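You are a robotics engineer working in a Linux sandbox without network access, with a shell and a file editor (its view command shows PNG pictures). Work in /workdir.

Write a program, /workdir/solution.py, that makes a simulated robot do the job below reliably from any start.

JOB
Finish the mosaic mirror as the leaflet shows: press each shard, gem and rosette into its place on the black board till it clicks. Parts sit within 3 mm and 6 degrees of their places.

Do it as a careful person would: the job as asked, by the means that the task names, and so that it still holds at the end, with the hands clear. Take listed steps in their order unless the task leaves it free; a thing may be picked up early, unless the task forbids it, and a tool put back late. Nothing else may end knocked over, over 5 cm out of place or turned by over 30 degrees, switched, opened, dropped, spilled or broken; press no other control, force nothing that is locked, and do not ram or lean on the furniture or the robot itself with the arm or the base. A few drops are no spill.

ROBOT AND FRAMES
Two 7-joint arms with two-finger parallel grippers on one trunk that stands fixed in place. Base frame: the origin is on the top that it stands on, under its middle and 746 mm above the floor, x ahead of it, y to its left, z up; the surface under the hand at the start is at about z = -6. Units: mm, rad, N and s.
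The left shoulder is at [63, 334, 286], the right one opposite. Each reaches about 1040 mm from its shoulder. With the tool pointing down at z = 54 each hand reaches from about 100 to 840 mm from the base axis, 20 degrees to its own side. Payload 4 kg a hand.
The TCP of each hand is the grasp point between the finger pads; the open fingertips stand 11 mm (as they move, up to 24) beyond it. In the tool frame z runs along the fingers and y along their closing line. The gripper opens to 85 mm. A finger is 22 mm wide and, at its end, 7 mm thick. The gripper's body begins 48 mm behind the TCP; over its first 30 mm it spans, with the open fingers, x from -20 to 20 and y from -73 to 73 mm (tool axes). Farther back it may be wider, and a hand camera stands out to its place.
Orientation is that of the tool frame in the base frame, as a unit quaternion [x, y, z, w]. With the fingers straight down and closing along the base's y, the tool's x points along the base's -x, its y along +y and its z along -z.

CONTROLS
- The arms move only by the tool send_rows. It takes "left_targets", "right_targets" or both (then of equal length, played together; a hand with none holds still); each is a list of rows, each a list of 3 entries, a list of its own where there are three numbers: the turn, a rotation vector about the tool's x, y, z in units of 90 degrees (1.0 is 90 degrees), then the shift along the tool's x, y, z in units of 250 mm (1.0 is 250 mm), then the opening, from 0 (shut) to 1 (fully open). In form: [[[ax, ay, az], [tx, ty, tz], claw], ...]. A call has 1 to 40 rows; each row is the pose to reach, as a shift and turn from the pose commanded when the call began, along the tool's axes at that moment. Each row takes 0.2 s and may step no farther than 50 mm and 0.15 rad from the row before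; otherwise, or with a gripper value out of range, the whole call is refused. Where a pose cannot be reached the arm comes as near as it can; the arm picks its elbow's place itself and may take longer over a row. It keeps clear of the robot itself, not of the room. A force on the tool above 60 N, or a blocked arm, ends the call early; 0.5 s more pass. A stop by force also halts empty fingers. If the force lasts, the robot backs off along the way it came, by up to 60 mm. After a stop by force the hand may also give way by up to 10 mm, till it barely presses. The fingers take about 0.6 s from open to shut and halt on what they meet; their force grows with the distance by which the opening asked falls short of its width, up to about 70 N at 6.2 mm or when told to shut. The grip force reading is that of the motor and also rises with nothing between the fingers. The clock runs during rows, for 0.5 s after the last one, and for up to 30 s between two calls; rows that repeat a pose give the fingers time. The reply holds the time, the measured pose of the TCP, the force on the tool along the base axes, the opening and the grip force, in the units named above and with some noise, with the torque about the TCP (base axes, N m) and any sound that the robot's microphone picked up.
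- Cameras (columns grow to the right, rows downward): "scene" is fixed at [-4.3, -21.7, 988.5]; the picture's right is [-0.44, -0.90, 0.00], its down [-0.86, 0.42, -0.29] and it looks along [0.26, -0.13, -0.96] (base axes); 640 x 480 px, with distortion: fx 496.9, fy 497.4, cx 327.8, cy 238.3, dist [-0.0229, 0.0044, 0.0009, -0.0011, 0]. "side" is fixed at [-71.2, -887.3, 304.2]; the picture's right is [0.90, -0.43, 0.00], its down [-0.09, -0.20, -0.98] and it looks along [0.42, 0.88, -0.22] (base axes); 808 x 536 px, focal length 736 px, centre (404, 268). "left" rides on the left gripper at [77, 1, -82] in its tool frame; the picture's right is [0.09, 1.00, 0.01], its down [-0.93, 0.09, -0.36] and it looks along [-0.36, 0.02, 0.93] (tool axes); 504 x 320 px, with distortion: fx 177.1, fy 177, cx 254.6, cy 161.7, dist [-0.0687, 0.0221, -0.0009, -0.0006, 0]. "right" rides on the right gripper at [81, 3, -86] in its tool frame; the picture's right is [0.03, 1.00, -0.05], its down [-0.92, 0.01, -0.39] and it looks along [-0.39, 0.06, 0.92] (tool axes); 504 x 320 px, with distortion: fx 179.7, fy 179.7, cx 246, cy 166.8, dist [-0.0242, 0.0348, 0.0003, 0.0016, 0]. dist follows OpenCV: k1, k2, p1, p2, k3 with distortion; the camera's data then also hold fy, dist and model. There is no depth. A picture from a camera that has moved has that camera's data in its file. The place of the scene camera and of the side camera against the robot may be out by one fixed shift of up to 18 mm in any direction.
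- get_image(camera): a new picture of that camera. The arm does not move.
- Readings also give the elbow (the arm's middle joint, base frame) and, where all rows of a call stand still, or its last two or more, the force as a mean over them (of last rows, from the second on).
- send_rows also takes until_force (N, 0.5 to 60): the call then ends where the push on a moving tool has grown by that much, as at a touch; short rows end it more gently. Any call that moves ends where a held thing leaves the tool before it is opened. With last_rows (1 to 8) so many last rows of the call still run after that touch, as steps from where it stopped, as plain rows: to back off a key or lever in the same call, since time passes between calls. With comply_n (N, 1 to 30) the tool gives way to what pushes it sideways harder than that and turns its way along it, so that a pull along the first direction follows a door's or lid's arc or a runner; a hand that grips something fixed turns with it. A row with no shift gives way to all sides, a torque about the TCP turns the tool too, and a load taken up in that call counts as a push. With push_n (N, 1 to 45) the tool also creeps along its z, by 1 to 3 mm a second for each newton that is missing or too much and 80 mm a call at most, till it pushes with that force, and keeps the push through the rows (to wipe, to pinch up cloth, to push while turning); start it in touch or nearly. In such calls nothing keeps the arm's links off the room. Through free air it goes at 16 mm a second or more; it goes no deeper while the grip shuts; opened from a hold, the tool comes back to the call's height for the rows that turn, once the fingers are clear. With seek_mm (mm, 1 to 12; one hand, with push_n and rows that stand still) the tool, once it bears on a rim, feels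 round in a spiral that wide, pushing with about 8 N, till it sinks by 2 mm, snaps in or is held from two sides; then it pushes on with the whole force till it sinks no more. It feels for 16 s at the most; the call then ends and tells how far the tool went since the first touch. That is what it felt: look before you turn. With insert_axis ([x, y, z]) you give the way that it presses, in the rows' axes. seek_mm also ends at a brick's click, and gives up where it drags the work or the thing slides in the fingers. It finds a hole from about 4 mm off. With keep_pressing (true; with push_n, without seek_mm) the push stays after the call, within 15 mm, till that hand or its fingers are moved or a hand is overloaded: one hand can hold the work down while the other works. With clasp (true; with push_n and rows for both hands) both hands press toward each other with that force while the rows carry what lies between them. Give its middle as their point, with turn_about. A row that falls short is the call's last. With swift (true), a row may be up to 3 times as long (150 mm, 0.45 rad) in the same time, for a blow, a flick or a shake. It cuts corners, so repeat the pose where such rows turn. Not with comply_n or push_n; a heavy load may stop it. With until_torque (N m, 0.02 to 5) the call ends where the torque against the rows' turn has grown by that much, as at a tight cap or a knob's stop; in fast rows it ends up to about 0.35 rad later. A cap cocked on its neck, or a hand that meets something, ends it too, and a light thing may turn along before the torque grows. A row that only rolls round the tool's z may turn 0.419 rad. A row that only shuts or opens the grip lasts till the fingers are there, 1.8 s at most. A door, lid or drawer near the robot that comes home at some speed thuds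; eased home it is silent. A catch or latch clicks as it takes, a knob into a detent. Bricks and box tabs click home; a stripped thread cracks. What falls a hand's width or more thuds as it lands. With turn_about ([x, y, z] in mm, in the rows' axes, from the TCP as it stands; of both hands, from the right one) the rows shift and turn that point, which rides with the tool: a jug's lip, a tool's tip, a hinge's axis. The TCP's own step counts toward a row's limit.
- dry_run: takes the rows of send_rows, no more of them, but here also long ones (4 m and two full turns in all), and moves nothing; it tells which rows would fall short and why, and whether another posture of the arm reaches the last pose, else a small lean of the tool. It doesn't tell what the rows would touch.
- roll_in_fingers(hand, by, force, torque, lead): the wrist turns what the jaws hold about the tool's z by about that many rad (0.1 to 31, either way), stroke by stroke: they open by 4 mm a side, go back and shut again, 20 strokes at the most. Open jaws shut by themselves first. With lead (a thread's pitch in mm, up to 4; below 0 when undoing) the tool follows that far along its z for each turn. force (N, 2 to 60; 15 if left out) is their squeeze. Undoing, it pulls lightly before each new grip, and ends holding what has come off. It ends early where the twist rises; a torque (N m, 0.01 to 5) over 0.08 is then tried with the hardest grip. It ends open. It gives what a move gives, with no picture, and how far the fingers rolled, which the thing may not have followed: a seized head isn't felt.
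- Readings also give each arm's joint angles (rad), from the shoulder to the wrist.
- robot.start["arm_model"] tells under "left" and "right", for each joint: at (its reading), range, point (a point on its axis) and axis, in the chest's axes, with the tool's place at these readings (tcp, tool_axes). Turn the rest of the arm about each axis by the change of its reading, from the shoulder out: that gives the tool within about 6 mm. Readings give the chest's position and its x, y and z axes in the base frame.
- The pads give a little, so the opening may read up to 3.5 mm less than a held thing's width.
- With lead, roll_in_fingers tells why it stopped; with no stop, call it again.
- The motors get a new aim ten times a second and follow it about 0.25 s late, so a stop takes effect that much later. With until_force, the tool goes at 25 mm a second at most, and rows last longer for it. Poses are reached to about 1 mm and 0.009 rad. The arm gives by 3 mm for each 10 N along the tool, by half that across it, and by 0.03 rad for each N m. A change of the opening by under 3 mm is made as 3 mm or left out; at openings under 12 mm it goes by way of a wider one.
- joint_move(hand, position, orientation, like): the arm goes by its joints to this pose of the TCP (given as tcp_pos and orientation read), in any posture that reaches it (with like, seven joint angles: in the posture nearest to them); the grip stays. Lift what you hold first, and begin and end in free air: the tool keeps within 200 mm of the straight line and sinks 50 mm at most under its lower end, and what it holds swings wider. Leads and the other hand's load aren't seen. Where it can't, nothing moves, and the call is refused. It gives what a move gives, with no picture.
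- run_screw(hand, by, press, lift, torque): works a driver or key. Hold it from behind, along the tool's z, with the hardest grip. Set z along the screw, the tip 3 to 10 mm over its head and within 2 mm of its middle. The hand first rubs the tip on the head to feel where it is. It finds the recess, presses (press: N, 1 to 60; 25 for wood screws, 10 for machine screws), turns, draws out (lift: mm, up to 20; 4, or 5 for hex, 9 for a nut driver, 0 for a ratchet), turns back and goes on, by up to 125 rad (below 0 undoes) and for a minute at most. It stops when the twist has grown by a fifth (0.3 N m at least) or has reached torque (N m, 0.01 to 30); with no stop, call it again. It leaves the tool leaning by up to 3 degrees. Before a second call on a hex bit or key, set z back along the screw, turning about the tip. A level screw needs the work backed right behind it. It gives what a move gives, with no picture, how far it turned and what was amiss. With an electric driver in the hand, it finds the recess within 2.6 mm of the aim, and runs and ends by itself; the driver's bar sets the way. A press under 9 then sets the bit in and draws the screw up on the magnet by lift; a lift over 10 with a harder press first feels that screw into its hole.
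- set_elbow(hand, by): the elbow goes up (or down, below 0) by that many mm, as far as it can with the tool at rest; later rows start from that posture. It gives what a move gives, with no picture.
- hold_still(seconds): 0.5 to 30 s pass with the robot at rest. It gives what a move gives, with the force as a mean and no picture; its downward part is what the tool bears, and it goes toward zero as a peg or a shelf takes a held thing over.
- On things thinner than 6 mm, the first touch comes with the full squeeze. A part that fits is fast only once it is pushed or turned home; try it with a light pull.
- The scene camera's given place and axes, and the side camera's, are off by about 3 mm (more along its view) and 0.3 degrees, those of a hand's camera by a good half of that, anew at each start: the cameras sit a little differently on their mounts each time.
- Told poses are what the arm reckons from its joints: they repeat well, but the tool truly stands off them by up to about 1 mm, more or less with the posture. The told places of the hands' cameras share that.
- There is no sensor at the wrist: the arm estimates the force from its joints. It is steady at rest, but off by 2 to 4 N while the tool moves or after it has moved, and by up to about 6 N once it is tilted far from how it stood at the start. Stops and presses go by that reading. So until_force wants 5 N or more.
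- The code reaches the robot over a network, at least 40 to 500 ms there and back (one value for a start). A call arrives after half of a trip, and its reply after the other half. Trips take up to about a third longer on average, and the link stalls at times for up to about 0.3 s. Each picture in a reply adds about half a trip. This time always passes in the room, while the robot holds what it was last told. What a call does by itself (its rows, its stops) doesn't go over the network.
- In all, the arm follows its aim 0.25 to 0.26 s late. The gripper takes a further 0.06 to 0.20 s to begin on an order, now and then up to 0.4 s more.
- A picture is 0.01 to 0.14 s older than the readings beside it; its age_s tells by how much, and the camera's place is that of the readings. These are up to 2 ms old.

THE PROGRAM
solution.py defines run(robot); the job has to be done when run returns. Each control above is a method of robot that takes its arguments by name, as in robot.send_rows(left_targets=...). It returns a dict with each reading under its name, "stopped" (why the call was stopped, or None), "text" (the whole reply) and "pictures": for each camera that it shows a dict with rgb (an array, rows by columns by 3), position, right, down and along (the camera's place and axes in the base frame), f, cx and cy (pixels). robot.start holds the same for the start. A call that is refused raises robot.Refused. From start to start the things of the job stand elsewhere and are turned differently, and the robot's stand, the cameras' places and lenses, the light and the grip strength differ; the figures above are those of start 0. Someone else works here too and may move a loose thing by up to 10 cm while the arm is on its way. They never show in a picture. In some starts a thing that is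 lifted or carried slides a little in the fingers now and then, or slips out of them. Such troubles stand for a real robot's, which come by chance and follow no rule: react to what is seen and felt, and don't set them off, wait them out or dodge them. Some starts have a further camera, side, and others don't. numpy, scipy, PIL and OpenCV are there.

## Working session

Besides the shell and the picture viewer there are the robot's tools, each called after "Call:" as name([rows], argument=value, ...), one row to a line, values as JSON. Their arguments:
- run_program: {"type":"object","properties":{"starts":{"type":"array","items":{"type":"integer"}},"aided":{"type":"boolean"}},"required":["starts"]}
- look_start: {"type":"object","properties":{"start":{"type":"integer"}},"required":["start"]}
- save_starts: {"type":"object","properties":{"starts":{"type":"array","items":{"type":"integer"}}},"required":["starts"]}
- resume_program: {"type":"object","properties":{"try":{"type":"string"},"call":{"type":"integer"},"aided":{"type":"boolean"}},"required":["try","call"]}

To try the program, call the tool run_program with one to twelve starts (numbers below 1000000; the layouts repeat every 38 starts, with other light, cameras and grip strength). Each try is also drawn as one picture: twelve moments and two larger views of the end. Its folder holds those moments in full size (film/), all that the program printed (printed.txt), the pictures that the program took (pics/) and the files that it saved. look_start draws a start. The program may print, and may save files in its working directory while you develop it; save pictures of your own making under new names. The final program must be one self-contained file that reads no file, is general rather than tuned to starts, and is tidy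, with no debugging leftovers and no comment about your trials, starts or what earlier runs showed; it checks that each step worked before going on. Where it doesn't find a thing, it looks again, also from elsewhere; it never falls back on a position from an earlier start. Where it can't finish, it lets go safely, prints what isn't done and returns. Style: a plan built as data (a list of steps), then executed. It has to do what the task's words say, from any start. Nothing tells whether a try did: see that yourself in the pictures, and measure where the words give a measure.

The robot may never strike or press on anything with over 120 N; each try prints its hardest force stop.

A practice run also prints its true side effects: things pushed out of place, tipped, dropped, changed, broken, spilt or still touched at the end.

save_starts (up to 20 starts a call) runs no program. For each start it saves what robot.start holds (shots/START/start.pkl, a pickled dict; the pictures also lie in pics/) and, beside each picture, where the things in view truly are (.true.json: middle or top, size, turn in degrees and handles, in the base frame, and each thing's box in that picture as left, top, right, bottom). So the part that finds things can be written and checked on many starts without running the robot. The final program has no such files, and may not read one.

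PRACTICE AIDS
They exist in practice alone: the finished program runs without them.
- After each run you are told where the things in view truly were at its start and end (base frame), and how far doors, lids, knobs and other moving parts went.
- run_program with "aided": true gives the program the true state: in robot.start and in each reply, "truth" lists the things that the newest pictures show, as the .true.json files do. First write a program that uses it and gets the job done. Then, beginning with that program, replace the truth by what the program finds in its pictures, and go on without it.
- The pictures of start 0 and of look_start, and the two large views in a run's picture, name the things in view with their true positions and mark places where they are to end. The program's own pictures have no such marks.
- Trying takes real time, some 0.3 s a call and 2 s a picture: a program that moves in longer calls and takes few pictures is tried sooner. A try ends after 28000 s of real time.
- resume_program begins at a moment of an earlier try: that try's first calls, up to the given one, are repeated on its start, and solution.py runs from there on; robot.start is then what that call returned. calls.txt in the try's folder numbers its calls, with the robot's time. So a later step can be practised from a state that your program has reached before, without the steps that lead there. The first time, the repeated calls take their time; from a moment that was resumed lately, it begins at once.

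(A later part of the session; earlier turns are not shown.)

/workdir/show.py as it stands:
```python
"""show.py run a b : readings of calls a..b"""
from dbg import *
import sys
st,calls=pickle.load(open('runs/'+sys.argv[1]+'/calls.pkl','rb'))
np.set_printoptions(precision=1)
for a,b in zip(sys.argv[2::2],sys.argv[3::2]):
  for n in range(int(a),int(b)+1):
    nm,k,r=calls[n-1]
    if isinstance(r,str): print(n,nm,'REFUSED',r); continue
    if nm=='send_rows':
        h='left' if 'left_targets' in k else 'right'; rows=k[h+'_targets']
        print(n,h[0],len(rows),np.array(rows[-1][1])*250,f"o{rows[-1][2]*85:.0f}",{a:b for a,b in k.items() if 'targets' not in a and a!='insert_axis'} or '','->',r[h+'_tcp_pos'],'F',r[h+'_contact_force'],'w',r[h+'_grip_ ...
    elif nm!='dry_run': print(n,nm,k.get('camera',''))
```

```bash
cd /workdir; cat src/g_plan.py
```

```text
# ---------------------------------------------------------------- choosing how to move a part

CARRY_HEIGHT = 42.0
RELEASE_GAP, PUSH_GAP = 3.5, 3.5
DETOUR_COST = 5.0


@dataclass(order=True)
class Move:
    """A way to bring a part to a goal pose. The action is "fit", "press", "lay", "drag" or "push"."""
    cost: float
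    action: str = field(compare=False)
    arm: Arm = field(compare=False)
    part: Sighting = field(compare=False)
    grip: np.ndarray = field(compare=False)
    goal: np.ndarray = field(compare=False)
    opening: float = field(compare=False, default=0.0)

    @property
    def pick(self):
        return self.part.pose @ self.grip

    @property
    def place(self):
        return self.goal @ self.grip

    @property
    def load(self):
        return moved(inverse(self.grip), self.part.shape.skin)


def turning_grips(shape):
    """Grips from all round the level axis of a rosette that has fallen over, and what each costs."""
    pad = box((-11, -1, -30), (11, 1, tip_depth(shape.width)))
    flank = np.linspace((0, 0, 1), (0, 0, shape.wall), 10)
    for yaw, lean, slide, depth in itertools.product((0, np.pi), np.arange(32) * np.pi / 16, range(-6, 7, 2), (0.5, 2.5, 4.5)):
        tool = shift(*flank.mean(0)) @ turn(z=yaw) @ DOWN @ turn(y=lean) @ shift(slide, 0, depth - tip_depth(shape.width))
        uncovered = np.mean(gap_to(pad, moved(inverse(tool), flank)) > 0)
        if uncovered < 0.45:
            yield tool, 4 * uncovered + abs(slide) / 10


def upright_grips(shape):
    """Grips from above, and what each costs."""
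    pad = np.array([(x, 0, tip_depth(shape.width) - z) for x in np.linspace(-11, 11, 12) for z in range(30)])
    if shape.pin:
        yaws, slides, heights = np.arange(PETALS) * 2 * np.pi / PETALS, [0.0], [3.0]
    else:
        flats = [shape.outline[side * shape.outline[:, 1] > shape.width / 2 - 1, 0] for side in (1, -1)]
        ends = max(map(min, flats)) + 6, min(map(max, flats)) - 6
        yaws, slides = (0, np.pi), np.unique(np.clip(shape.middle[0] + np.arange(-21, 22, 7), *ends))
        heights = [3.0, (RIM_HEIGHT if shape.kind == "gem" else MIRROR_HEIGHT) * shape.scale + 1.7]
    for yaw, lean, slide, height in itertools.product(yaws, np.linspace(-MOST_LEAN, MOST_LEAN, 11), slides, heights):
        tool = turn(z=yaw) @ DOWN @ turn(y=lean)
        tool[2, 3] = height - moved(tool, pad)[:, 2].min()
        points = moved(tool, pad)
        tool[:2, 3] = (slide, 0) - points[points[:, 2] < shape.wall, :2].mean(0)
        yield tool, abs(slide - shape.middle[0]) / 10 + height / 10 + 4 * lean ** 2


def grips(part):
    """Poses of the tool in the part's frame at which the pads hold its sides, and their costs."""
    poses, costs = zip(*(turning_grips if part.toppled else upright_grips)(part.shape))
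    return np.array(poses), np.array(costs)


def behind(part, direction, tools, fingertips):
    """The tool's poses, shifted so that its fingertips are about to push a part this way, and what such a push costs."""
    back, walls = at_height(unit(-direction @ part.pose[:2, :2]), 0), part.shape.solid[:-2]
    squareness = np.maximum(walls[:, :3] @ back, 1e-6)
    ways = -(walls @ (*part.shape.middle, 1)) / squareness
    wall = ways.argmin()
    points = fingertips @ tools[:, :3, :3].transpose(0, 2, 1)
    lowest = points[..., 2].min(1, keepdims=True)
    lead = np.where(points[..., 2] < lowest + 14, -points @ part.solid[wall, :3], -np.inf)
    leading = lead > lead.max(1, keepdims=True) - 1.5
    noses = np.hstack([np.sum(points[..., :2] * leading[..., None], 1) / leading.sum(1)[:, None], lowest + 4.5])
    poses = tools.copy()
    poses[:, :3, 3] = moved(part.pose, part.shape.middle + (ways[wall] + PUSH_GAP) * back) - noses
    return poses, np.inf if part.shape.pin or squareness[wall] < 0.85 else 3 + 60 * (1 - squareness[wall])


class Planner:
    def __init__(self, bench, arms):
        self.bench, self.arms = bench, arms

    def obstacles(self, without=None):
        return self.bench.solids(without) + [solid for arm in self.arms for solid in arm.column]

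    def hover(self, tool, load):
        """The pose, drawn back between the fingers' planes, at which the load clears all parts."""
        up = (0, 0, 1) - tool[2, 1] * tool[:3, 1]
        rise = max(self.bench.board.table + CARRY_HEIGHT - moved(tool, load)[:, 2].min(), 24)
        return shift(*up * rise / up[2]) @ tool

    def pick_opening(self, move):
        """The opening with which the fingers get down beside the part, and a cost for how tight it is there."""
        solids, width = self.obstacles(move.part), move.part.shape.width
        way = between(self.hover(move.pick, move.load), move.pick, 8.0)
        if move.arm.clearance(move.pick, width, solids)[0] > 1.0:
            for gap, cost in ((7.0, 0.0), (4.5, 1.0), (2.5, 3.0)):
                room = move.arm.clearance(way, width + 2 * gap, solids).min()
                if room > 1.8:
                    return width + 2 * gap, cost + max(4 - room, 0) / 2
        return None, np.inf

    def stopovers(self, part, seat):
        """Poses in which the part could lie with room all round, handy for an arm that reaches its seat, with their costs.

        A rosette is turned up stage by stage: from its face onto its side, and from there onto pin and rim.
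        """
        bench, radius = self.bench, part.shape.radius
        points = at_height(np.mgrid[150:540:20, -460:461:20].reshape(2, -1).T, 0)
        points[:, 2] = bench.level(points)
        around = at_height(np.vstack([SPOKES[::2] * k for k in (0.3, 0.65, 1.0)]), 0)
        level = np.abs(bench.level(points[:, None] + (radius + 4) * around) - points[:, 2:]).max(1) < 0.5
        room = gap_to_any(self.obstacles(part), points[:, None] + max(radius + 5, 42) * around + (0, 0, 6)).min(1)
        points = points[level & (room > 2) & (gap_to(bench.board.solids()[0], points) > 10)]
        wrists = np.vstack([points, seat[:3, 3]])[:, :2]
        unease = np.array([np.maximum(np.abs(length(wrists - arm.shoulder[:2]) - 480) - 180, 0) / 20 for arm in self.arms])
        costs = np.min(unease[:, :-1] + 3 * unease[:, -1:], 0) + length(points - seat[:3, 3]) / 300
        spots = []
        for k in np.argsort(costs):
            if len(spots) < 5 and all(length(points[k] - other) > 70 for _, other in spots):
                spots.append((costs[k] - costs.min(), points[k]))
        rests = [shift(z=2) @ rest for rest in part.shape.rests[1:3]] or part.shape.rests
        return [(cost + 4 * (tilt_of(rest) - tilt_of(part.pose)), shift(*spot) @ turn(z=k * np.pi / 4) @ rest)
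                for cost, spot in spots for k in range(8) for rest in rests]

    def carries(self, part, goals):
        """The ways to carry a part to one of the goals, given as (cost, action, pose), the cheapest first."""
        poses, costs = grips(part)
        ends = np.array([part.pose] + [pose for _, _, pose in goals])
        places, lean = ends[1:, None] @ poses, np.arccos(-poses[:, 2, 2].clip(-1, 1))
        extra = np.array([cost + 12 * lean ** 2 * (action == "fit") for cost, action, _ in goals])
        if part.toppled:
            tips = (ends[:, 2] @ poses @ [(-11, 11), (0, 0), [tip_depth(part.shape.width)] * 2, (1, 1)]).min(-1).T
            grounded = tips < self.bench.level(ends[:, :3] @ (*part.shape.middle, 1))[:, None] + 1.5
            extra[grounded[0] | grounded[1:]] = np.inf
        table = np.array([costs + extra + arm.strain(part.pose @ poses) + arm.strain(places) for arm in self.arms])
        solids, picks, waiting = self.obstacles(part), {}, []
        for a, g, k in zip(*np.unravel_index(np.argsort(table, None)[:np.isfinite(table).sum()], table.shape)):
            while waiting and waiting[0].cost <= table[a, g, k]:
                yield heapq.heappop(waiting)
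            move = Move(table[a, g, k], goals[g][1], self.arms[a], part, poses[k], goals[g][2])
            if (a, k) not in picks:
                picks[a, k] = self.pick_opening(move)
            opening, cost = picks[a, k]
            if opening and all(move.arm.clearance(move.place, part.shape.width + 2 * gap, solids)[0] > 1.0
                               for gap in (0, RELEASE_GAP)):
                heapq.heappush(waiting, replace(move, cost=move.cost + cost, opening=opening))
        yield from sorted(waiting)

    def touches(self, part):
        """The ways to rest the shut fingertips on a part's middle, the cheapest first."""
        facing = part.solid[part.solid[:, 2] > 0.1]
        top = part.middle + (0, 0, np.min(-(facing[:, :3] @ part.middle + facing[:, 3]) / facing[:, 2]))
        leans = np.vstack([(0, 0)] + [by * heading(np.arange(12) * np.pi / 6).round(6) for by in (0.25, 0.42, 0.6, 0.8)])
        tools = np.array([shift(*top) @ turn(z=k * np.pi / 12) @ DOWN @ turn(x, y)
                          @ shift(11 * np.sign(y), -7.5 * np.sign(x), -tip_depth(0)) for k in range(24) for x, y in leans])
        moves, solids = [], self.obstacles(part)
        for arm in self.arms:
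            free = tools[arm.strain(tools) < np.inf]
            for rise in (0, 10):
                free = free[arm.clearance(shift(z=rise) @ free, 0, solids) > 1.0] if len(free) else free
            costs = arm.strain(free) + 8 * np.abs(free[:, 2, 1]) + 4 * np.maximum(-free[:, 2, 0], 0)
            moves += [Move(costs[k], "press", arm, part, inverse(part.pose) @ free[k], part.pose) for k in np.argsort(costs)[:100]]
        return sorted(moves)

    def trouble_taking(self, part, poses, costs):
        """About what the best of these grips costs where the part lies."""
        table = np.array([costs + arm.strain(part.pose @ poses) for arm in self.arms])
        order, best = np.argsort(table, None), np.inf
        for a, k in zip(*np.unravel_index([*order[:6], *order[6:90:5]], table.shape)):
            if table[a, k] < best:
                best = min(best, table[a, k] + self.pick_opening(Move(0.0, "lay", self.arms[a], part, poses[k], part.pose))[1])
        return best

    def slide_goals(self, part, direction):
        """Poses to which a part can slide this way, and their costs: low where it can be taken, else less in the open."""
        solids, skin, (poses, costs) = self.obstacles(part), moved(part.pose, part.shape.skin), grips(part)
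        for distance in (20, 40, 65, 95, 130):
            way = skin + at_height(np.linspace(0, distance, 10)[:, None, None] * direction, 2.0)
            gaps, goal = gap_to_any(solids, way).min(1), shift(*distance * direction) @ part.pose
            if gaps.min() < min(gaps[0], 1.0) - 0.5 or goal[0, 3] < min(60, part.pose[0, 3]):
                return
            there = replace(part, pose=self.bench.settled(part.shape, goal, 6 * direction))
            trouble = Planner(self.bench.with_part(part, there), self.arms).trouble_taking(there, poses, costs)
            room = gap_to_any(solids, at_height([there.middle[:2]], 90.0), 80.0)[0]
            yield goal, min(trouble, 45 - (distance + room) / 8) + distance / 40 + abs((there.pose - goal)[2, 3]) / 4

    def slides(self, part, surcharge):
        """Varied ways to drag a part by its top or push it from behind, the cheapest first.

        A drag may take along the tray that the part lies on, so there it is the last resort, and short.
        """
        touches, solids, options = self.touches(part), self.obstacles(part), []
        on_tray = self.bench.level(moved(part.pose, part.shape.skin)).max() > self.bench.board.table + 2
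        for direction in SPOKES[::2]:
            goals = list(self.slide_goals(part, direction))
            for arm in {touch.arm: None for touch in touches}:
                tools, costs = map(np.array, zip(*((touch.pick, touch.cost / 2) for touch in touches if touch.arm is arm)))
                ways = ("drag", tools, 30 * part.toppled), ("push", *behind(part, direction, tools, arm.hull(0)[0]))
                for (action, starts, doubt), (goal, cost) in itertools.product(ways, goals):
                    holds = inverse(part.pose) @ starts
                    upset = length((goal - part.pose)[:3, 3]) ** 2 / 15 * (on_tray and action == "drag")
                    totals = surcharge[action] + cost + doubt + upset + costs + arm.strain(goal @ holds) / 2
                    options += [Move(totals[k], action, arm, part, holds[k], goal) for k in np.flatnonzero(totals < np.inf)]
        offered = Counter()
        for move in sorted(options, key=lambda move: move.cost):
            grip, goal = ((move.arm, move.action, pose.tobytes()) for pose in (move.grip, move.goal))
            if max(offered[grip], offered[goal]) >= 4:
                continue
            if move.arm.clearance(move.pick, 0, solids)[0] < 1.0:
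                offered[grip] = 4
            elif move.arm.clearance(between(move.pick, move.place, 15.0), 0, solids).min() > 1.0:
                offered.update([grip, goal])
                yield move

    def moves(self, parts, seat, detours):
        """The ways to bring one of these parts nearer to the seat, the best first. What lies in the way goes first.

        Each detour that was taken before makes another one dearer, most of all one of its own kind.
        """
        for part in parts:
            if not part.pressed and part.shape.alike(part.pose, shift(z=2.5) @ seat, 4.0, 0.1):
                yield from self.touches(part)[:40]
        cell = placed(parts[0].shape.solid, seat)
        in_the_way = [part for part in self.bench.loose if gap_to(cell[:-2], moved(part.pose, part.shape.skin)).min() < 3]
        surcharge = {action: DETOUR_COST * (1 + len(detours) + 2 * detours.count(action)) for action in ("drag", "push")}
        detour, dearer = DETOUR_COST * (1 + len(detours)), []
        for part in sorted(in_the_way or parts, key=lambda part: length(part.middle - seat[:3, 3])):
            goals = [(0.0, "fit", seat @ symmetry) for symmetry in part.shape.symmetries if part in parts]
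            if part.toppled or not (goals and part.shape.pin):
                goals += [(detour + cost, "lay", pose) for cost, pose in self.stopovers(part, seat)]
            for _ in range(PETALS // 2 * bool(tilt_of(part.pose) > 3)):
                if not any(self.carries(part, goals)):  # on its face, a rosette can be taken from any other side
                    part.pose = part.pose @ part.shape.symmetries[1]
            carries = itertools.islice(self.carries(part, goals), 40)
            for move in carries:
                if move.cost > detour:
                    dearer.append(itertools.chain([move], carries))
                    break
                yield move
            if part.toppled or not part.shape.pin:
                dearer.append(itertools.islice(self.slides(part, surcharge), 150))
        yield from heapq.merge(*dearer)

    def legs(self, move):
        """The whole way of a move, from where the arm stands, or None if there is none."""
        arm = move.arm
        over_part, over_goal = self.hover(move.pick, move.load), self.hover(move.place, move.load)
        for there, joints in itertools.islice(arm.routes(arm.aim, arm.joints, over_part, self.obstacles(), move.opening), 1):
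            down = between(over_part, move.pick)
            if move.action not in ("fit", "lay"):
                return [there, down + between(move.pick, move.place)]
            for across, _ in arm.routes(over_part, joints, over_goal, self.obstacles(move.part), move.opening, move.load):
                return [there + down, across + between(over_goal, move.place)]
        return None
```

```bash
cd /workdir; cat src/h_job.py
```

```text
# ---------------------------------------------------------------- the job

LEAFLET = [("teal", "pink", "yellow", "blue"), ("red", "green", "purple", "orange"), ("gem",) * 2, ("rosette",) * 4]

# Places to look from: along and across the row of trays, the height, and the tool's spin toward the outside.
BOARD_STATIONS = [(0, 0, 190, 0.0), (0, 40, 90, -1.6), (0, 0, 80, 0.0), (0, -40, 90, 1.6)]
TRAY_STATIONS = [(40, 420, 280, -1.2), (70, 310, 200, 1.2), (-70, 300, 220, -0.4)]
MORE_STATIONS = [(-150, 480, 220, 0.0), (130, 330, 170, -1.5), (110, 100, 170, 1.5), (-60, 120, 170, -1.0), (0, 0, 150, 1.2)]
# Places from which to look at a part, along the tool's axes.
SIDE_STATIONS = [(-40, 135, -65), (-10, 50, -85), (-30, 15, -100), (0, 5, -150)]


class Job:
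    def __init__(self, robot):
        self.robot, self.sounds, self.detours = robot, [], []
        self.arms = [Arm(robot, side, self.sounds) for side in ("left", "right")]
        self.scene = Camera((12, 12, 12, 0.005, 0.005, 0.005))
        self.bench = None

    @property
    def planner(self):
        return Planner(self.bench, self.arms)

    def obstacles(self):
        unknown = [box((-999, -999, -99), (999, 999, 275))]
        return self.planner.obstacles() if self.bench else Bench.POST + unknown

    def park(self, but=None):
        for arm in self.arms:
            if arm is not but:
                arm.park(self.obstacles())

    # -- looking

    def scene_view(self):
        picture = self.robot.get_image(camera="scene")["pictures"]["scene"]
        return View(picture, self.scene, [solid for arm in self.arms for solid in arm.solids()])

    def tour(self, arm, stations):
        """Views from those of the stations that the arm can get to."""
        self.park(but=arm)
        views = []
        for x, y, height, spin in stations:
            point = moved(self.bench.board.row, (x, y * arm.outward, 0))
            with suppress(NoWay):
                arm.travel(arm.above(point, height, spin * arm.outward), self.obstacles(), FULL_OPENING)
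                views.append(arm.look())
        return views

    def touch_board(self, arm):
        """The height of the board's face, as the fingertips feel it."""
        spots = moved(self.bench.board.sized, at_height(rectangle(224, 116), 0))
        start = min((arm.above(spot, spot[2] + tip_depth(0) + 10, 0) for spot in spots),
                    key=lambda pose: abs(length(pose[:2, 3] - arm.shoulder[:2]) - 420))
        arm.travel(shift(z=20) @ start, self.obstacles(), 0)
        arm.go(start, rest=0)
        met, height = arm.feel(shift(z=-22) @ start, 6), arm.tool[2, 3] - tip_depth(0)
        arm.go(shift(z=30) @ start, rest=0)
        if not met:
            raise Setback("the board was not felt")
        return height

    def get_bearings(self):
        """Finds the board, and with it how each camera truly sits."""
        self.clear_away()
        cameras = [arm.camera for arm in self.arms]
        for camera in [self.scene, *cameras]:
            camera.mount[:] = 0
        scene = self.scene_view()
        rough = Board.search(scene).fitted([scene], (3, 2, 1.5), leeway=(30, 30, 1, 0.2, 0.05))
        self.bench = bench = Bench(rough)
        wide, close, heights = [], [], []
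        for arm in self.arms:
            wide += self.tour(arm, TRAY_STATIONS)
            views = self.tour(arm, BOARD_STATIONS)
            board = bench.board.fitted(views[:1], (8, 6, 4, 2)).right_way_round(views[:1])
            bench.board = board.fitted(views, (6, 3, 2, 1.5), cameras=[arm.camera])
            if len(views) < 3 or min(bench.board.agreement([view]) for view in views) < 0.6:
                raise Setback("the board is not where it seemed to be")
            heights.append(self.touch_board(arm))
            wide, close = wide + views[:1], close + views
        self.park()
        scene = self.scene_view()
        if np.ptp(heights) > 2 or rough.agreement([scene]) < 0.4 or length((rough.slid([scene]).pose - rough.pose)[:3, 3]) > 2:
            raise Setback("the board has moved")
        bench.board.pose[2, 3] = np.mean(heights)
        bench.board = bench.board.fitted(close, (4, 2, 1.5), leeway=(9, 9, 0.01, 0.1, 0.05), cameras=cameras)
        self.scene.mount[:3] = (bench.board.pose - rough.pose)[:3, 3] @ scene.told[:3, :3]
        bench.board.fitted([scene], (4, 2, 1.5), leeway=[1e-4] * 5, cameras=[self.scene])
        bench.survey([scene, *wide])
        bench.locate([scene, *wide])

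    def track_board(self, views, solids=()):
        """Brings the board's pose up to date."""
        before = self.bench.board
        board = before.slid(views, solids)
        if board.agreement(views, solids) < 0.6:
            more = [] if any(view.camera is self.scene for view in views) else [self.scene_view()]
            board = find_moved_board(views + more, before, solids).slid(views, solids)
            if board.agreement(views, solids) < 0.5 and length(board.holes - before.holes).max() > 5:
                raise Setback("the board is not in sight")
        self.bench.board = board

    def look_around(self):
        """Finds everything anew, from more places if a part is missing."""
        views = []
        for stations in (BOARD_STATIONS[:1] + TRAY_STATIONS[::-1], MORE_STATIONS):
            views += [view for arm in sorted(self.arms, key=lambda arm: arm.parked) for view in self.tour(arm, stations)]
            self.park()
            scene = self.scene_view()
            self.track_board([scene, *views])
            self.bench.survey([scene, *views])
            self.bench.locate([scene, *views])
            if len(self.bench.loose) == len(self.bench.wanted()):
                return

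    def inspect(self, move):
        """Looks at a part from the side, at a stray rosette from two sides, and then from where the fingers go down."""
        arm, part, views = move.arm, move.part, []
        over, solids = self.planner.hover(move.pick, move.load), self.obstacles()
        stray = bool(part.shape.pin) and not part.is_over(self.bench.sockets)
        centred, opening = pose_of(move.pick[:3, :3], part.middle), part.shape.width + 14
        nearer = np.copysign(1, moved(inverse(centred), arm.aim[:3, 3])[1])
        stations = [centred @ shift(x, side * y, z) for x, y, z in SIDE_STATIONS[not stray:] for side in (nearer, -nearer)]
        for station in stations + [arm.above(part.middle, height, arm.stance(over)[5]) for height in (120, 200)]:
            if len(views) < 1 + stray and arm.can_pass(station, over, solids, opening):
                with suppress(NoWay):
                    arm.travel(station, solids, opening)
                    views.append(arm.look())
        arm.travel(over, solids, move.opening)
        views.append(arm.look())
        if not self.bench.inspect(views, part):
            raise Setback(f"the {part.shape.kind} part is not where it was")

    # -- handling

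    def choose(self, moves):
        """The first of the moves that the robot can carry out."""
        for move in moves:
            if self.planner.legs(move):
                self.park(but=move.arm)
                if move.arm.can_follow(*self.planner.legs(move)):
                    return move
        raise Setback("there is no way to take the part")

    def approach(self, offer):
        """Chooses a move from what is offered and looks closely, till the choice holds for what is seen there."""
        move = self.choose(offer())
        for _ in range(4):
            seen, over = move, self.planner.hover(move.pick, move.load)
            self.inspect(seen)
            same = (m for m in itertools.islice(offer(), 4) if m.arm is seen.arm and m.part is seen.part
                    and length(untwist(inverse(over) @ m.pick)[3:]) < 0.3)
            move = self.choose(itertools.chain(same, offer()))
            if move.arm is seen.arm and move.part is seen.part:
                break
        return move

    def reach_down(self, move):
        if move.arm.feel(move.pick, 9) and length((move.arm.tool - move.pick)[:3, 3]) > 2:
            raise Setback("the fingers met something on their way down")

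    def take(self, move):
        """Grips the part and lifts it. The pads centre it; along them it lies as the hand came down."""
        arm, over = move.arm, self.planner.hover(move.pick, move.load)
        arm.travel(over, self.obstacles(), move.opening)
        self.reach_down(move)
        move.grip = move.grip @ twist(untwist(inverse(move.pick) @ arm.tool) * (1, 0, 1, 0, 1, 0))
        arm.grip(0)
        if abs(arm.width - move.part.shape.width) > 3.5:
            arm.grip(max(move.opening, arm.width + 2 * RELEASE_GAP))
            raise Setback("the fingers did not close on the part's sides")
        arm.go(over, step=15.0)

    def aim_at_seat(self, move, seat):
        """Holds the part over its seat, sees how both truly lie, and corrects the move."""
        arm, shape, planner = move.arm, move.part.shape, self.planner
        for _ in range(3):
            over = planner.hover(move.place, move.load)
            arm.travel(over, planner.obstacles(move.part), load=move.load)
            if arm.width < shape.width - 5:
                raise Setback("the part has slipped out")
            view = arm.look()
            held = fit_held(view, shape, arm.tool @ inverse(move.grip), arm.tool)
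            print("held", round(held.score, 2), untwist(move.grip @ inverse(arm.tool) @ held.pose) * [1, 1, 1, 57, 57, 57])  # DBG
            move.grip = inverse(held.pose) @ arm.tool
            self.track_board([view], [held.solid] + [part.solid for part in self.bench.loose if part is not move.part])
            move.goal = self.bench.board.pose @ seat
            change = untwist(inverse(over) @ planner.hover(move.place, move.load))
            if length(change[:3]) < 10 and length(change[3:]) < 0.15:
                return

    def let_go(self, move):
        move.arm.grip(move.part.shape.width + 2 * RELEASE_GAP)
        move.part.pose, move.part.pressed = move.goal, False
        move.arm.go(shift(z=35) @ move.arm.aim)

    def insert(self, move):
        """Takes the part to its seat and presses it in, unless it stays too high to be in it."""
        arm, shape, seat = move.arm, move.part.shape, inverse(self.bench.board.pose) @ move.goal
        self.take(move)
        for width in (4, 7, 10):
            self.aim_at_seat(move, seat)
            arm.follow(through([arm.aim] + [shift(z=z) @ move.place for z in (21, 8 + shape.pin)], 10.0))
            idle = arm.force
            arm.feel(shift(z=-8) @ move.place, 6)
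            print("contact", untwist(inverse(move.goal) @ arm.tool @ inverse(move.grip))[:3], arm.clicked)  # DBG
            if shape.pin and not arm.clicked and (arm.tool - move.place)[2, 3] > 3:
                arm.seek(width)
                print("sought", untwist(inverse(move.goal) @ arm.tool @ inverse(move.grip))[:3], arm.clicked)  # DBG
            if arm.clicked or (arm.tool - move.place)[2, 3] < 6.5:
                arm.press(idle, GRIPPED_PUSH)
                break
        self.let_go(move)

    def touch(self, move):
        """Rests the shut fingertips on the part, and gives the force that was read in free air."""
        arm = move.arm
        arm.travel(self.planner.hover(move.pick, move.load), self.obstacles(), 0)
        arm.go(shift(z=10) @ move.pick)
        idle = arm.force
        if not arm.feel(shift(z=-10) @ move.pick, 5):
            raise Setback("the part was not felt")
        return idle

    def press_from_above(self, move):
        move.arm.press(self.touch(move), HARDEST_PUSH)
        move.part.pressed = True
        move.arm.go(shift(z=35) @ move.arm.aim, move.part.shape.width + 14)

    def lay_down(self, move):
        """Puts the part where it can be taken better."""
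        arm = move.arm
        self.take(move)
        arm.travel(self.planner.hover(move.place, move.load), self.planner.obstacles(move.part), load=move.load)
        arm.feel(shift(z=-6) @ move.place, 6)
        self.let_go(move)

    def drag(self, move):
        arm = move.arm
        self.touch(move)
        arm.wipe(move.place @ inverse(move.pick) @ arm.aim)
        move.part.pose = move.goal
        arm.go(shift(z=30) @ arm.aim)

    def push(self, move):
        arm = move.arm
        arm.travel(self.planner.hover(move.pick, move.load), self.obstacles(), 0)
        self.reach_down(move)
        way = (move.place - move.pick)[:3, 3]
        arm.feel(shift(*PUSH_GAP * unit(way)) @ move.place, 12)
        move.part.pose = move.goal
        arm.follow([shift(*-PUSH_GAP * unit(way)) @ arm.aim, self.planner.hover(arm.aim, move.load)])

    def sits(self, move, seat):
        """Looks whether the part that the arm has just left is in its seat."""
        bench, shape, view = self.bench, move.part.shape, move.arm.look()
        self.track_board([view], [part.solid for part in bench.loose])
        place = bench.board.pose @ seat
        fits = [fit_part([view], shape, place, (give, give, 0.05, 1e-3, 1e-3, give / 100), solids=bench.board.mosaic())
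                for give in (0.15, 2.0)]
        seen = best_of(fit for fit in fits if shape.alike(fit.pose, place, 3.0, np.radians(6)))
        seen.score -= 0.2 * colour_miss(shape.kind, view, outline_in(view, shape, seen.pose))
        print("seated", round(seen.score, 2), untwist(inverse(place) @ seen.pose)[[0, 1, 5]] * [1, 1, 57], bench.board.pose[:2, 3], round(yaw_of(bench.board.pose) * 57.3, 1))  # DBG
        return seen.score > 0.3

    def fit(self, kind, number):
        """Brings a part of this kind into its seat with this number, till it has clicked and is seen to sit there."""
        bench, shape = self.bench, self.bench.shapes[kind]
        actions = {"fit": self.insert, "press": self.press_from_above, "lay": self.lay_down, "drag": self.drag, "push": self.push}
        seat = shape.seats[number]
        for _ in range(7):
            parts = [part for part in bench.loose if part.shape is shape]
            if not parts:
                raise Setback(f"no {kind} part is in sight")
            move = self.approach(lambda: self.planner.moves(parts, bench.board.pose @ seat, self.detours))
            print("==", kind, move.action, move.arm.side, move.part.middle, f"s{move.part.score:.2f} tilt{tilt_of(move.part.pose):.2f} lean{np.arccos(-move.grip[2, 2]):.2f} c{move.cost:.1f}")  # DBG
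            if move.action not in ("fit", "press"):
                self.detours.append(move.action)
            actions[move.action](move)
            if move.arm.clicked and move.part in parts and self.sits(move, seat):
                bench.loose.remove(move.part)
                bench.board.seated.append((shape, seat))
                self.sounds.clear()
                self.detours.clear()
                return
        raise Setback("the part does not click into its seat")

    # -- the plan

    def free_hands(self):
        """Sets down whatever a hand still holds, and lifts the hands off the work."""
        for arm in self.arms:
            with suppress(Setback, self.robot.Refused):
                if arm.opening == 0 and arm.width > 8:
                    arm.feel(shift(z=-120) @ arm.aim, 6)
                    arm.grip(arm.width + 2 * RELEASE_GAP)
                if arm.aim[2, 3] < 90:
                    arm.go(shift(z=95 - arm.aim[2, 3]) @ arm.aim)

    def clear_away(self):
        self.free_hands()
        for arm in self.arms:
            with suppress(Setback, self.robot.Refused):
                arm.park(self.obstacles())
        self.park()

    def carry_out(self, step):
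        """Tries a step several times, with a fresh look after each setback. Tells whether it worked."""
        for attempt in range(step.tries):
            try:
                if attempt and step.looks_again:
                    self.look_around()
                step.action(self, *step.arguments)
                return True
            except Exception as trouble:
                print(f"{step.name}: {trouble}")
                isinstance(trouble, Setback) or print("TRACE", "back", __import__("traceback").format_exc())  # DBG
                self.free_hands()
        return False


@dataclass
class Step:
    name: str
    action: object
    arguments: tuple = ()
    tries: int = 4
    looks_again: bool = False


def build_plan():
    plan = [Step("find the board and the parts", Job.get_bearings)]
    for kinds in LEAFLET:
        for k, kind in enumerate(kinds):
            number = kinds[:k].count(kind)
            name = f"the {kind} shard" if kind in SHARDS else f"{kind} {number + 1}"
            plan.append(Step(f"press in {name}", Job.fit, (kind, number), tries=10, looks_again=True))
    return plan + [Step("move the hands clear", Job.clear_away)]


def run(robot):
    job, plan = Job(robot), build_plan()
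    for k, step in enumerate(plan):
        if not job.carry_out(step):
            with suppress(Setback, robot.Refused):
                job.clear_away()
            print("Not done:", "; ".join(step.name for step in plan[k:]))
            return
    print("The mosaic mirror is finished.")
```

```bash
cd /workdir; sed -n 18,40p src/f_arm.py; cat hooks.py tail_dbg.py dbg.py exp_drop.py; cat insp.py; cat odd.py
```

```text
def between(start, end, step=45.0):
    """Poses from just after the start to the end, near enough together to be rows."""
    motion = untwist(inverse(start) @ end)
    count = int(max(1, np.ceil(length(motion[:3]) / step), np.ceil(length(motion[3:]) / 0.14)))
    return [start @ twist(motion * k / count) for k in range(1, count + 1)]


def through(poses, step=45.0):
    return [pose for a, b in zip(poses, poses[1:]) for pose in between(a, b, step)]


def surface_points(low, high, spacing):
    axes = [np.linspace(a, b, int(np.ceil((b - a) / spacing)) + 1) for a, b in zip(low, high)]
    points = np.array(list(itertools.product(*axes)))
    return points[np.sum(np.isclose(points, low) | np.isclose(points, high), 1) >= 2]


class Arm:
    """One arm with its gripper and its camera. It adds the clicks and pops that it hears to a list of sounds."""

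    def __init__(self, robot, side, sounds):


def install_hooks(G, count, events):
    memo = {}

    def snap(o):
        n = type(o).__name__
        if n == "Shape":
            return {"@": n, "kind": o.kind, "scale": o.scale}
        if n == "Arm":
            return {"@": n, **{k: snap(v) for k, v in vars(o).items() if k not in ("robot", "hulls")}, "hulls": {}}
        if n in ("View", "Camera", "Board", "Bench", "Sighting", "Move"):
            d = {k: snap(v) for k, v in vars(o).items() if k != "rgb"}
            if n == "View":
                d["rgb"] = memo.setdefault(id(o.rgb), (o.rgb, o.rgb.astype(np.uint8)))[1]
            return {"@": n, **d}
        if isinstance(o, (list, tuple)):
            return type(o)(map(snap, o))
        if isinstance(o, dict):
            return {k: snap(v) for k, v in o.items()}
        return o.copy() if isinstance(o, np.ndarray) else o if isinstance(o, (int, float, str, bool, np.generic)) else None

    def hook(owner, name):
        f = getattr(G[owner], name) if owner else G[name]

        def g(*a, **k):
            state = lambda: snap([{"bench": x.bench, "arms": x.arms} if type(x).__name__ in ("Job", "Planner") else x for x in a])
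            e = {"n": count(), "name": name, "args": state()}
            events.append(e)
            r = f(*a, **k)
            e["after"], e["result"] = state(), snap(r)
            return r
        setattr(G[owner], name, g) if owner else G.__setitem__(name, g)
    for owner, name in (("Bench", "inspect"), ("Bench", "locate"), ("Job", "track_board"), ("Planner", "moves"), ("", "fit_held")):
        hook(owner, name)


np.set_printoptions(precision=1, suppress=True, linewidth=200)
_run = run


def run(robot):
    import builtins, pickle, time, traceback
    calls, out, real = [], open("log.txt", "w"), builtins.print

    def log(*a):
        real(f"[{len(calls)}]", *a, file=out, flush=True)
        if len(a) < 3 and isinstance(a[0], str) and " " in a[0]:
            real(f"[{len(calls)}]", " ".join(map(str, a))[:150])
    globals()["print"] = log

    class Spy:
        start, Refused = robot.start, robot.Refused

        def __getattr__(self, name):
            def call(**k):
                try:
                    r = getattr(robot, name)(**k)
                except robot.Refused as e:
                    calls.append((name, k, str(e))); log("REFUSED", name, str(e)[:200]); raise
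                calls.append((name, k, {a: b for a, b in r.items() if a != "truth"}))
                if r.get("heard") and name != "dry_run":
                    side = "left" if "left_targets" in k else "right"
                    log("heard", r["heard"], r.get(side + "_contact_force"))
                if name == "dry_run" and "every row" not in r["text"]:
                    log("dry", "-", r["text"][:170].replace("\n", " "))
                return r
            return call
    t, events = time.process_time(), []
    install_hooks(globals(), lambda: len(calls), events)
    try:
        _run(Spy())
    finally:
        log("cpu", round(time.process_time() - t), "s")
        pickle.dump((robot.start, calls), open("calls.pkl", "wb"))
        pickle.dump(events, open("events.pkl", "wb"))
from lib import *
import pickle
np.set_printoptions(precision=2,suppress=True,linewidth=170)
def crop(view,sights,size=240,centre=None,half=None):
    s=sights[0] if sights else None
    if centre is None:
        u=view.project(moved(s.pose,s.shape.vertices)); centre=(u.min(0)+u.max(0))/2; half=np.ptp(u,axis=0).max()*.65+4
    k=size/2/half
    M=np.array([[k,0,size/2-k*centre[0]],[0,k,size/2-k*centre[1]]])
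    im=cv2.warpAffine(np.clip(view.rgb,0,255).astype(np.uint8)[:,:,::-1].copy(),M,(size,size),flags=cv2.INTER_CUBIC)
    for s in sights:
        f=lambda X:((view.project(moved(s.pose,X))-centre)*k+size/2)
        h=cv2.convexHull(f(s.shape.vertices).astype(np.float32))
        cv2.polylines(im,[np.round(h*16).astype(np.int32)],True,(255,255,0),1,cv2.LINE_AA,4)
        for a,b in s.shape.creases(moved(inverse(s.pose),view.eye)):
            cv2.polylines(im,[np.round(f(np.array([a,b]))*16).astype(np.int32)],False,(0,0,0),1,cv2.LINE_AA,4)
    return im
def label(im,t,y=12): cv2.putText(im,t,(2,y),0,.42,(0,0,0),3); cv2.putText(im,t,(2,y),0,.42,(255,255,255),1); return im
def sheet(ims,cols,fn='v/o.png'):
    ims=list(ims)
    while len(ims)%cols: ims.append(ims[0]*0)
    cv2.imwrite(fn,np.vstack([np.hstack(ims[i:i+cols]) for i in range(0,len(ims),cols)]))
def tool_of(r,h): return pose_of(Rotation.from_quat(r[h+'_orientation']).as_matrix(),r[h+'_tcp_pos'])
def kind_of(t):
    w=t['name'].split()
    return w[0] if w[-1]=='shard' else w[-1] if w[-1] in('gem','rosette') else None
def true_pose(t,shape):
    seat=shape.seats[0].copy(); seat[:3,3]=0
    v=moved(seat,shape.vertices); c=(v.min(0)+v.max(0))/2
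    if shape.pin: c[2]=(15*shape.scale-shape.pin)/2
    return shift(*t['centre'])@turn(z=np.radians(t['yaw']))@shift(*-c)@seat
def true_board(T):
    b=[t for t in T if 'board' in t['name']][0]; s=b['size'][0]/306
    return Board(shift(*b['centre'])@turn(z=np.radians(b['yaw']))@shift(0,-11.65*s,4.7*s),s)
import glob
def mkview(d):
    v=View.__new__(View); v.__dict__.update(d); v.rgb=v.rgb.astype(np.float32)
    if 'mount' in d: v.camera=CAMS.setdefault(tuple(d['mount']),Camera(None,d['mount']))
    return v
CAMS={}
def survey(s):
    f=sorted(glob.glob(f'runs/00[89]_start{s}/log.pkl'))[-1]
    L,b,T=pickle.load(open(f,'rb'))
    return [mkview(d) for t,d in L],Board(b['pose'],b['scale'])
def bgr(v,size=None):
    im=np.clip(v.rgb,0,255).astype(np.uint8)[:,:,::-1].copy()
    return cv2.resize(im,size,interpolation=cv2.INTER_AREA) if size else im
SURV=[0,2,5,6,7,10,11,17,18,37]
def draw_solid(im,v,solid,col,k=1,zmin=None):
    from scipy.spatial import HalfspaceIntersection
    from scipy.optimize import linprog
    if zmin is not None: solid=np.vstack([solid,(0,0,-1,zmin)])
    c=linprog([0,0,0,-1],A_ub=np.column_stack([solid[:,:3],np.ones(len(solid))]),b_ub=-solid[:,3],bounds=(None,None)).x[:3]
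    P=HalfspaceIntersection(solid,c).intersections; on=np.abs(P@solid[:,:3].T+solid[:,3])<1e-4
    for i in range(len(P)):
        for j in range(i):
            if (on[i]&on[j]).sum()>=2:
                u=v.project(np.linspace(P[i],P[j],12))*k
                if np.abs(u).max()<3000: cv2.polylines(im,[np.round(u*16).astype(np.int32)],False,col,1,cv2.LINE_AA,4)
import lib,functools
SHP=functools.lru_cache(None)(Shape)
def unsnap(o):
    if isinstance(o,(list,tuple)): return type(o)(map(unsnap,o))
    if isinstance(o,dict):
        if '@' not in o: return {k:unsnap(v) for k,v in o.items()}
        if o['@']=='Shape': return SHP(o['kind'],o['scale'])
        if o['@']=='Camera': return CAMS.setdefault(tuple(o['mount'])+tuple(o['grey'])+tuple(o['leeway']),Camera(o['leeway'],o['mount'].copy(),o['grey']))
        c=getattr(lib,o['@']); x=c.__new__(c); x.__dict__.update({k:unsnap(v) for k,v in o.items() if k!='@'})
        if o['@']=='Arm' and not isinstance(x.column,list): x.column=[x.column]
        if o['@']=='Bench': x.__dict__.setdefault('sockets',[])
        if o['@']=='View': x.rgb=x.rgb.astype(np.float32)
        return x
    return o.copy() if isinstance(o,np.ndarray) else o
@functools.lru_cache(2)
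def _ev(run): return pickle.load(open(sorted(glob.glob(f'runs/*{run}/events.pkl'))[-1],'rb'))
def events(run,name,lo=0,hi=10**6): return [unsnap(e) for e in _ev(run) if e['name']==name and lo<=e['n']<=hi]
def scene_of(v,bench,k=1):
    im=bgr(v,tuple(v.size*k))
    for p in bench.loose:
        if v.sees(p.middle[None])[0]: cv2.polylines(im,[np.round((outline_in(v,p.shape,p.pose)+.5)*k*16-8).astype(np.int32)],True,(255,255,0),1,cv2.LINE_AA,4)
    for t in bench.trays: draw_solid(im,v,placed(prism(rectangle(*TRAY_SIZE[:2])*bench.board.scale,-1,0),t),(0,0,255),k)
    draw_solid(im,v,bench.board.solids()[0],(0,255,0),k,bench.board.pose[2,3]-1)
    return im


_travel, _take, CH = Arm.travel, Job.take, {"n": 0}
_fit = Job.fit


def take(self, move):
    _take(self, move)
    CH["armed"] = CH["n"] > 0


def travel(self, goal, solids, opening=None, load=np.zeros((0, 3))):
    if not (len(load) and CH.get("armed")):
        return _travel(self, goal, solids, opening, load)
    CH["armed"], CH["n"] = False, CH["n"] - 1
    poses, _ = next(self.routes(self.aim, self.joints, goal, solids, self.width, load))
    poses = poses[:38] + poses[:38][-1:] * 2
    rows = self.rows(poses, 0)
    r = rows[self.side + "_targets"]
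    k = np.random.default_rng(int(abs(goal[0, 3]) * 100)).integers(1, max(len(r) - 4, 2))
    for row in r[k:]:
        row[2] = (self.width + 9) / 85
    self.read(self.robot.send_rows(**rows)); self.aim = self.tool
    print("dropped", k, len(r))
    self.go(shift(z=30) @ self.aim, 0)
    raise Setback("dropped on purpose")


def fit(self, kind, number):
    if CH.get("step") != (kind, number):
        CH["step"], CH["n"] = (kind, number), 1
    _fit(self, kind, number)


Arm.travel, Job.take, Job.fit = travel, take, fit
"""insp.py run:n ... : inspection views with before (left) / after fits"""
from dbg import *
import sys
ims=[]
for a in sys.argv[1:]:
    r,n=a.split(':'); e=events('start'+r,'inspect',0,int(n))[-1]; b,views,p=e['after']
    print(a,e['n'],e['result'],p.middle,round(p.score,2),round(tilt_of(p.pose),2),'before',e['args'][2].middle)
    views=(views*2)[-2:]
    ims.append(np.hstack([label(crop(v,[p],320),a) for v in views]+[scene_of(views[0],b)]))
sheet(ims,1 if len(ims)<4 else 2)
import subprocess,sys,re
out=subprocess.run(['python','brief.py',*sys.argv[1:]],capture_output=True,text=True).stdout
for l in out.split('\n'):
    if 'finished' in l or 'cpu' in l: continue
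    ok=False
    m=re.fullmatch(r'\[\d+\]\w+ fit \w \(.*?\) s([\d.]+) .*?c[\d.]+ \|h([\d.]+) ([-\d.]+),([-\d.]+),(-?\d+)( SNAP-?\d+)? co([-\d.]+),([-\d.]+),([-\d.]+)( SNAP-?\d+)? \|s([\d.]+) ([-\d.]+),([-\d.]+),([-\d.]+?)\.*',l)
    if m:
        g=m.groups(); f=lambda i: abs(float(g[i].rstrip('.') or 0))
        ok=f(0)>.58 and f(1)>.38 and f(2)<2 and f(3)<3 and f(4)<4 and (g[5] or g[9]) and f(8)<3.6 and f(10)>.42 and max(f(11),f(12))<2 and f(13)<2.5 and not (g[9] and int(g[9][5:])>52)
    if not ok: print(l[:230])
```

```bash
cd /workdir; ls runs | tail -30; python show.py 025_start701988 340 400 | cut -c1-220
```

```text
020_start559870
020_start588219
020_start811548
020_start94
020_start982284
021_start117064
021_start2846
021_start35480
021_start485591
021_start539058
021_start607683
021_start756571
021_start866664
021_start949384
021_start955465
022_start167484
022_start539058
023_start167484
023_start539058
024_start129691
024_start452266
024_start467408
024_start542287
024_start63605
024_start699314
024_start701988
024_start732916
024_start773609
024_start88463
025_start701988
340 l 21 [ 90.8 -68.4 -80.2] o85  -> [327.2, 469.1, 279.9] F [1.1, -1.5, -0.1] w 85.3 0.1  
341 get_image left
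343 l 16 [ -69.4   21.8 -170.2] o85  -> [260.9, 497.3, 450.8] F [1.2, -0.3, -0.9] w 85.3 0.0  
345 r 24 [-293.1 -466.2  260. ] o85  -> [334.6, 47.5, 190.7] F [-0.1, -1.0, 0.9] w 85.3 0.0  
346 get_image right
348 r 14 [-269.1  151.3  -29.3] o85  -> [298.5, -259.5, 219.3] F [0.6, 0.0, 0.3] w 85.3 0.2  
349 get_image right
351 r 18 [111.6  84.6  20. ] o85  -> [438.6, -253.7, 199.6] F [1.7, 0.2, -1.2] w 85.3 0.1  
352 get_image right
354 r 21 [ 85.  76. -80.] o85  -> [421.0, -366.4, 280.1] F [0.6, 0.7, -0.6] w 85.3 0.0  
355 get_image right
357 r 19 [-190.9  -83.4 -170. ] o85  -> [259.4, -498.2, 450.7] F [0.7, -1.8, 0.3] w 85.3 0.0  
358 get_image scene
361 l 35 [-539.1  529.8  360.7] o48  -> [188.7, -254.6, 89.1] F [-0.1, 0.7, -0.3] w 48.4 0.1  
362 get_image left
364 l 7 [ 18.1 -48.6  22.1] o48  -> [149.0, -221.2, 66.3] F [1.2, -0.3, 0.3] w 48.4 0.0  
365 get_image left
368 l 6 [ 0.4  0.1 -0.8] o48  -> [149.4, -220.7, 67.3] F [1.0, -0.9, 0.0] w 48.4 0.1  
369 l 11 [-0.  -0.4 42.2] o48 {'until_force': 9} -> [149.1, -220.9, 25.0] F [0.2, 0.0, 1.9] w 48.4 0.0  
370 l 1 [0. 0. 0.] o0  -> [149.1, -220.8, 25.4] F [-0.1, 0.0, 2.1] w 34.1 76.4  
371 l 4 [  0.1   0.2 -41.7] o0  -> [149.2, -220.9, 67.2] F [0.5, -0.5, -0.2] w 34.1 77.0  
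373 l 31 [333.3   6.5   0.8] o0  -> [275.9, 87.4, 66.4] F [1.2, -1.9, -0.4] w 34.1 76.9  
374 get_image left
375 l 4 [ 0.2 -1.1 17.2] o0  -> [276.5, 86.9, 50.3] F [1.5, 1.5, 6.1] w 34.1 77.4  
376 l 5 [ 0.  -0.3 17.1] o0 {'until_force': 6} -> [276.0, 87.0, 50.4] F [-0.5, 1.5, 1.1] w 34.1 77.3 stopped in row 2 (left hand): the force on the tool changed by as much 
378 l 6 [  0.1  -0.7 -19.5] o0  -> [277.0, 86.3, 70.1] F [1.7, 0.3, -1.6] w 34.1 77.3  
379 get_image left
380 l 4 [ 0.2  0.5 20.9] o0  -> [276.7, 86.3, 50.9] F [2.3, 0.2, 7.5] w 34.1 76.9  
381 l 5 [ 0.   0.3 17.7] o0 {'until_force': 6} -> [276.5, 86.2, 50.9] F [1.3, 0.7, 0.6] w 34.1 77.3 stopped in row 2 (left hand): the force on the tool changed by as much 
383 l 6 [ -0.2   0.3 -19. ] o0  -> [276.4, 86.6, 69.9] F [1.5, 0.0, -1.0] w 34.1 77.5  
384 get_image left
385 l 4 [-0.2 -0.3 20.7] o0  -> [276.8, 87.1, 50.1] F [0.0, 0.5, 5.7] w 34.1 77.4  
386 l 5 [ 0.3 -0.4 16.9] o0 {'until_force': 6} -> [276.4, 87.4, 50.0] F [0.5, 0.0, 1.8] w 34.1 77.4 stopped in row 2 (left hand): the force on the tool changed by as much 
387 l 1 [0. 0. 0.] o41  -> [277.1, 86.7, 49.9] F [0.0, 0.1, 0.9] w 40.3 0.1  
388 l 3 [  0.1   0.  -35. ] o41  -> [276.9, 86.9, 85.3] F [0.7, -0.5, -0.8] w 40.3 0.0  
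391 l 16 [ 42.2  17.2 -15.9] o48  -> [237.1, 64.7, 101.2] F [1.4, -0.3, 0.2] w 48.4 0.1  
392 get_image left
394 l 7 [  9.9 -50.1  24.3] o0  -> [279.5, 93.0, 76.5] F [0.4, -0.2, 1.1] w 0.0 57.6  
395 get_image left
398 l 6 [-2.2 -2.1 -0.4] o0  -> [279.9, 95.6, 76.5] F [0.4, -0.5, 0.8] w 0.0 57.8  
399 l 2 [-0.6  0.  15. ] o0  -> [278.7, 96.4, 61.7] F [0.1, -0.3, 2.3] w 0.0 57.6  
400 l 6 [ 0.8 -0.4 20.2] o0 {'until_force': 5} -> [279.7, 96.4, 50.1] F [0.5, 0.6, 2.0] w 0.0 57.8 stopped in row 5 (left hand): the force on the tool changed by as much 
```

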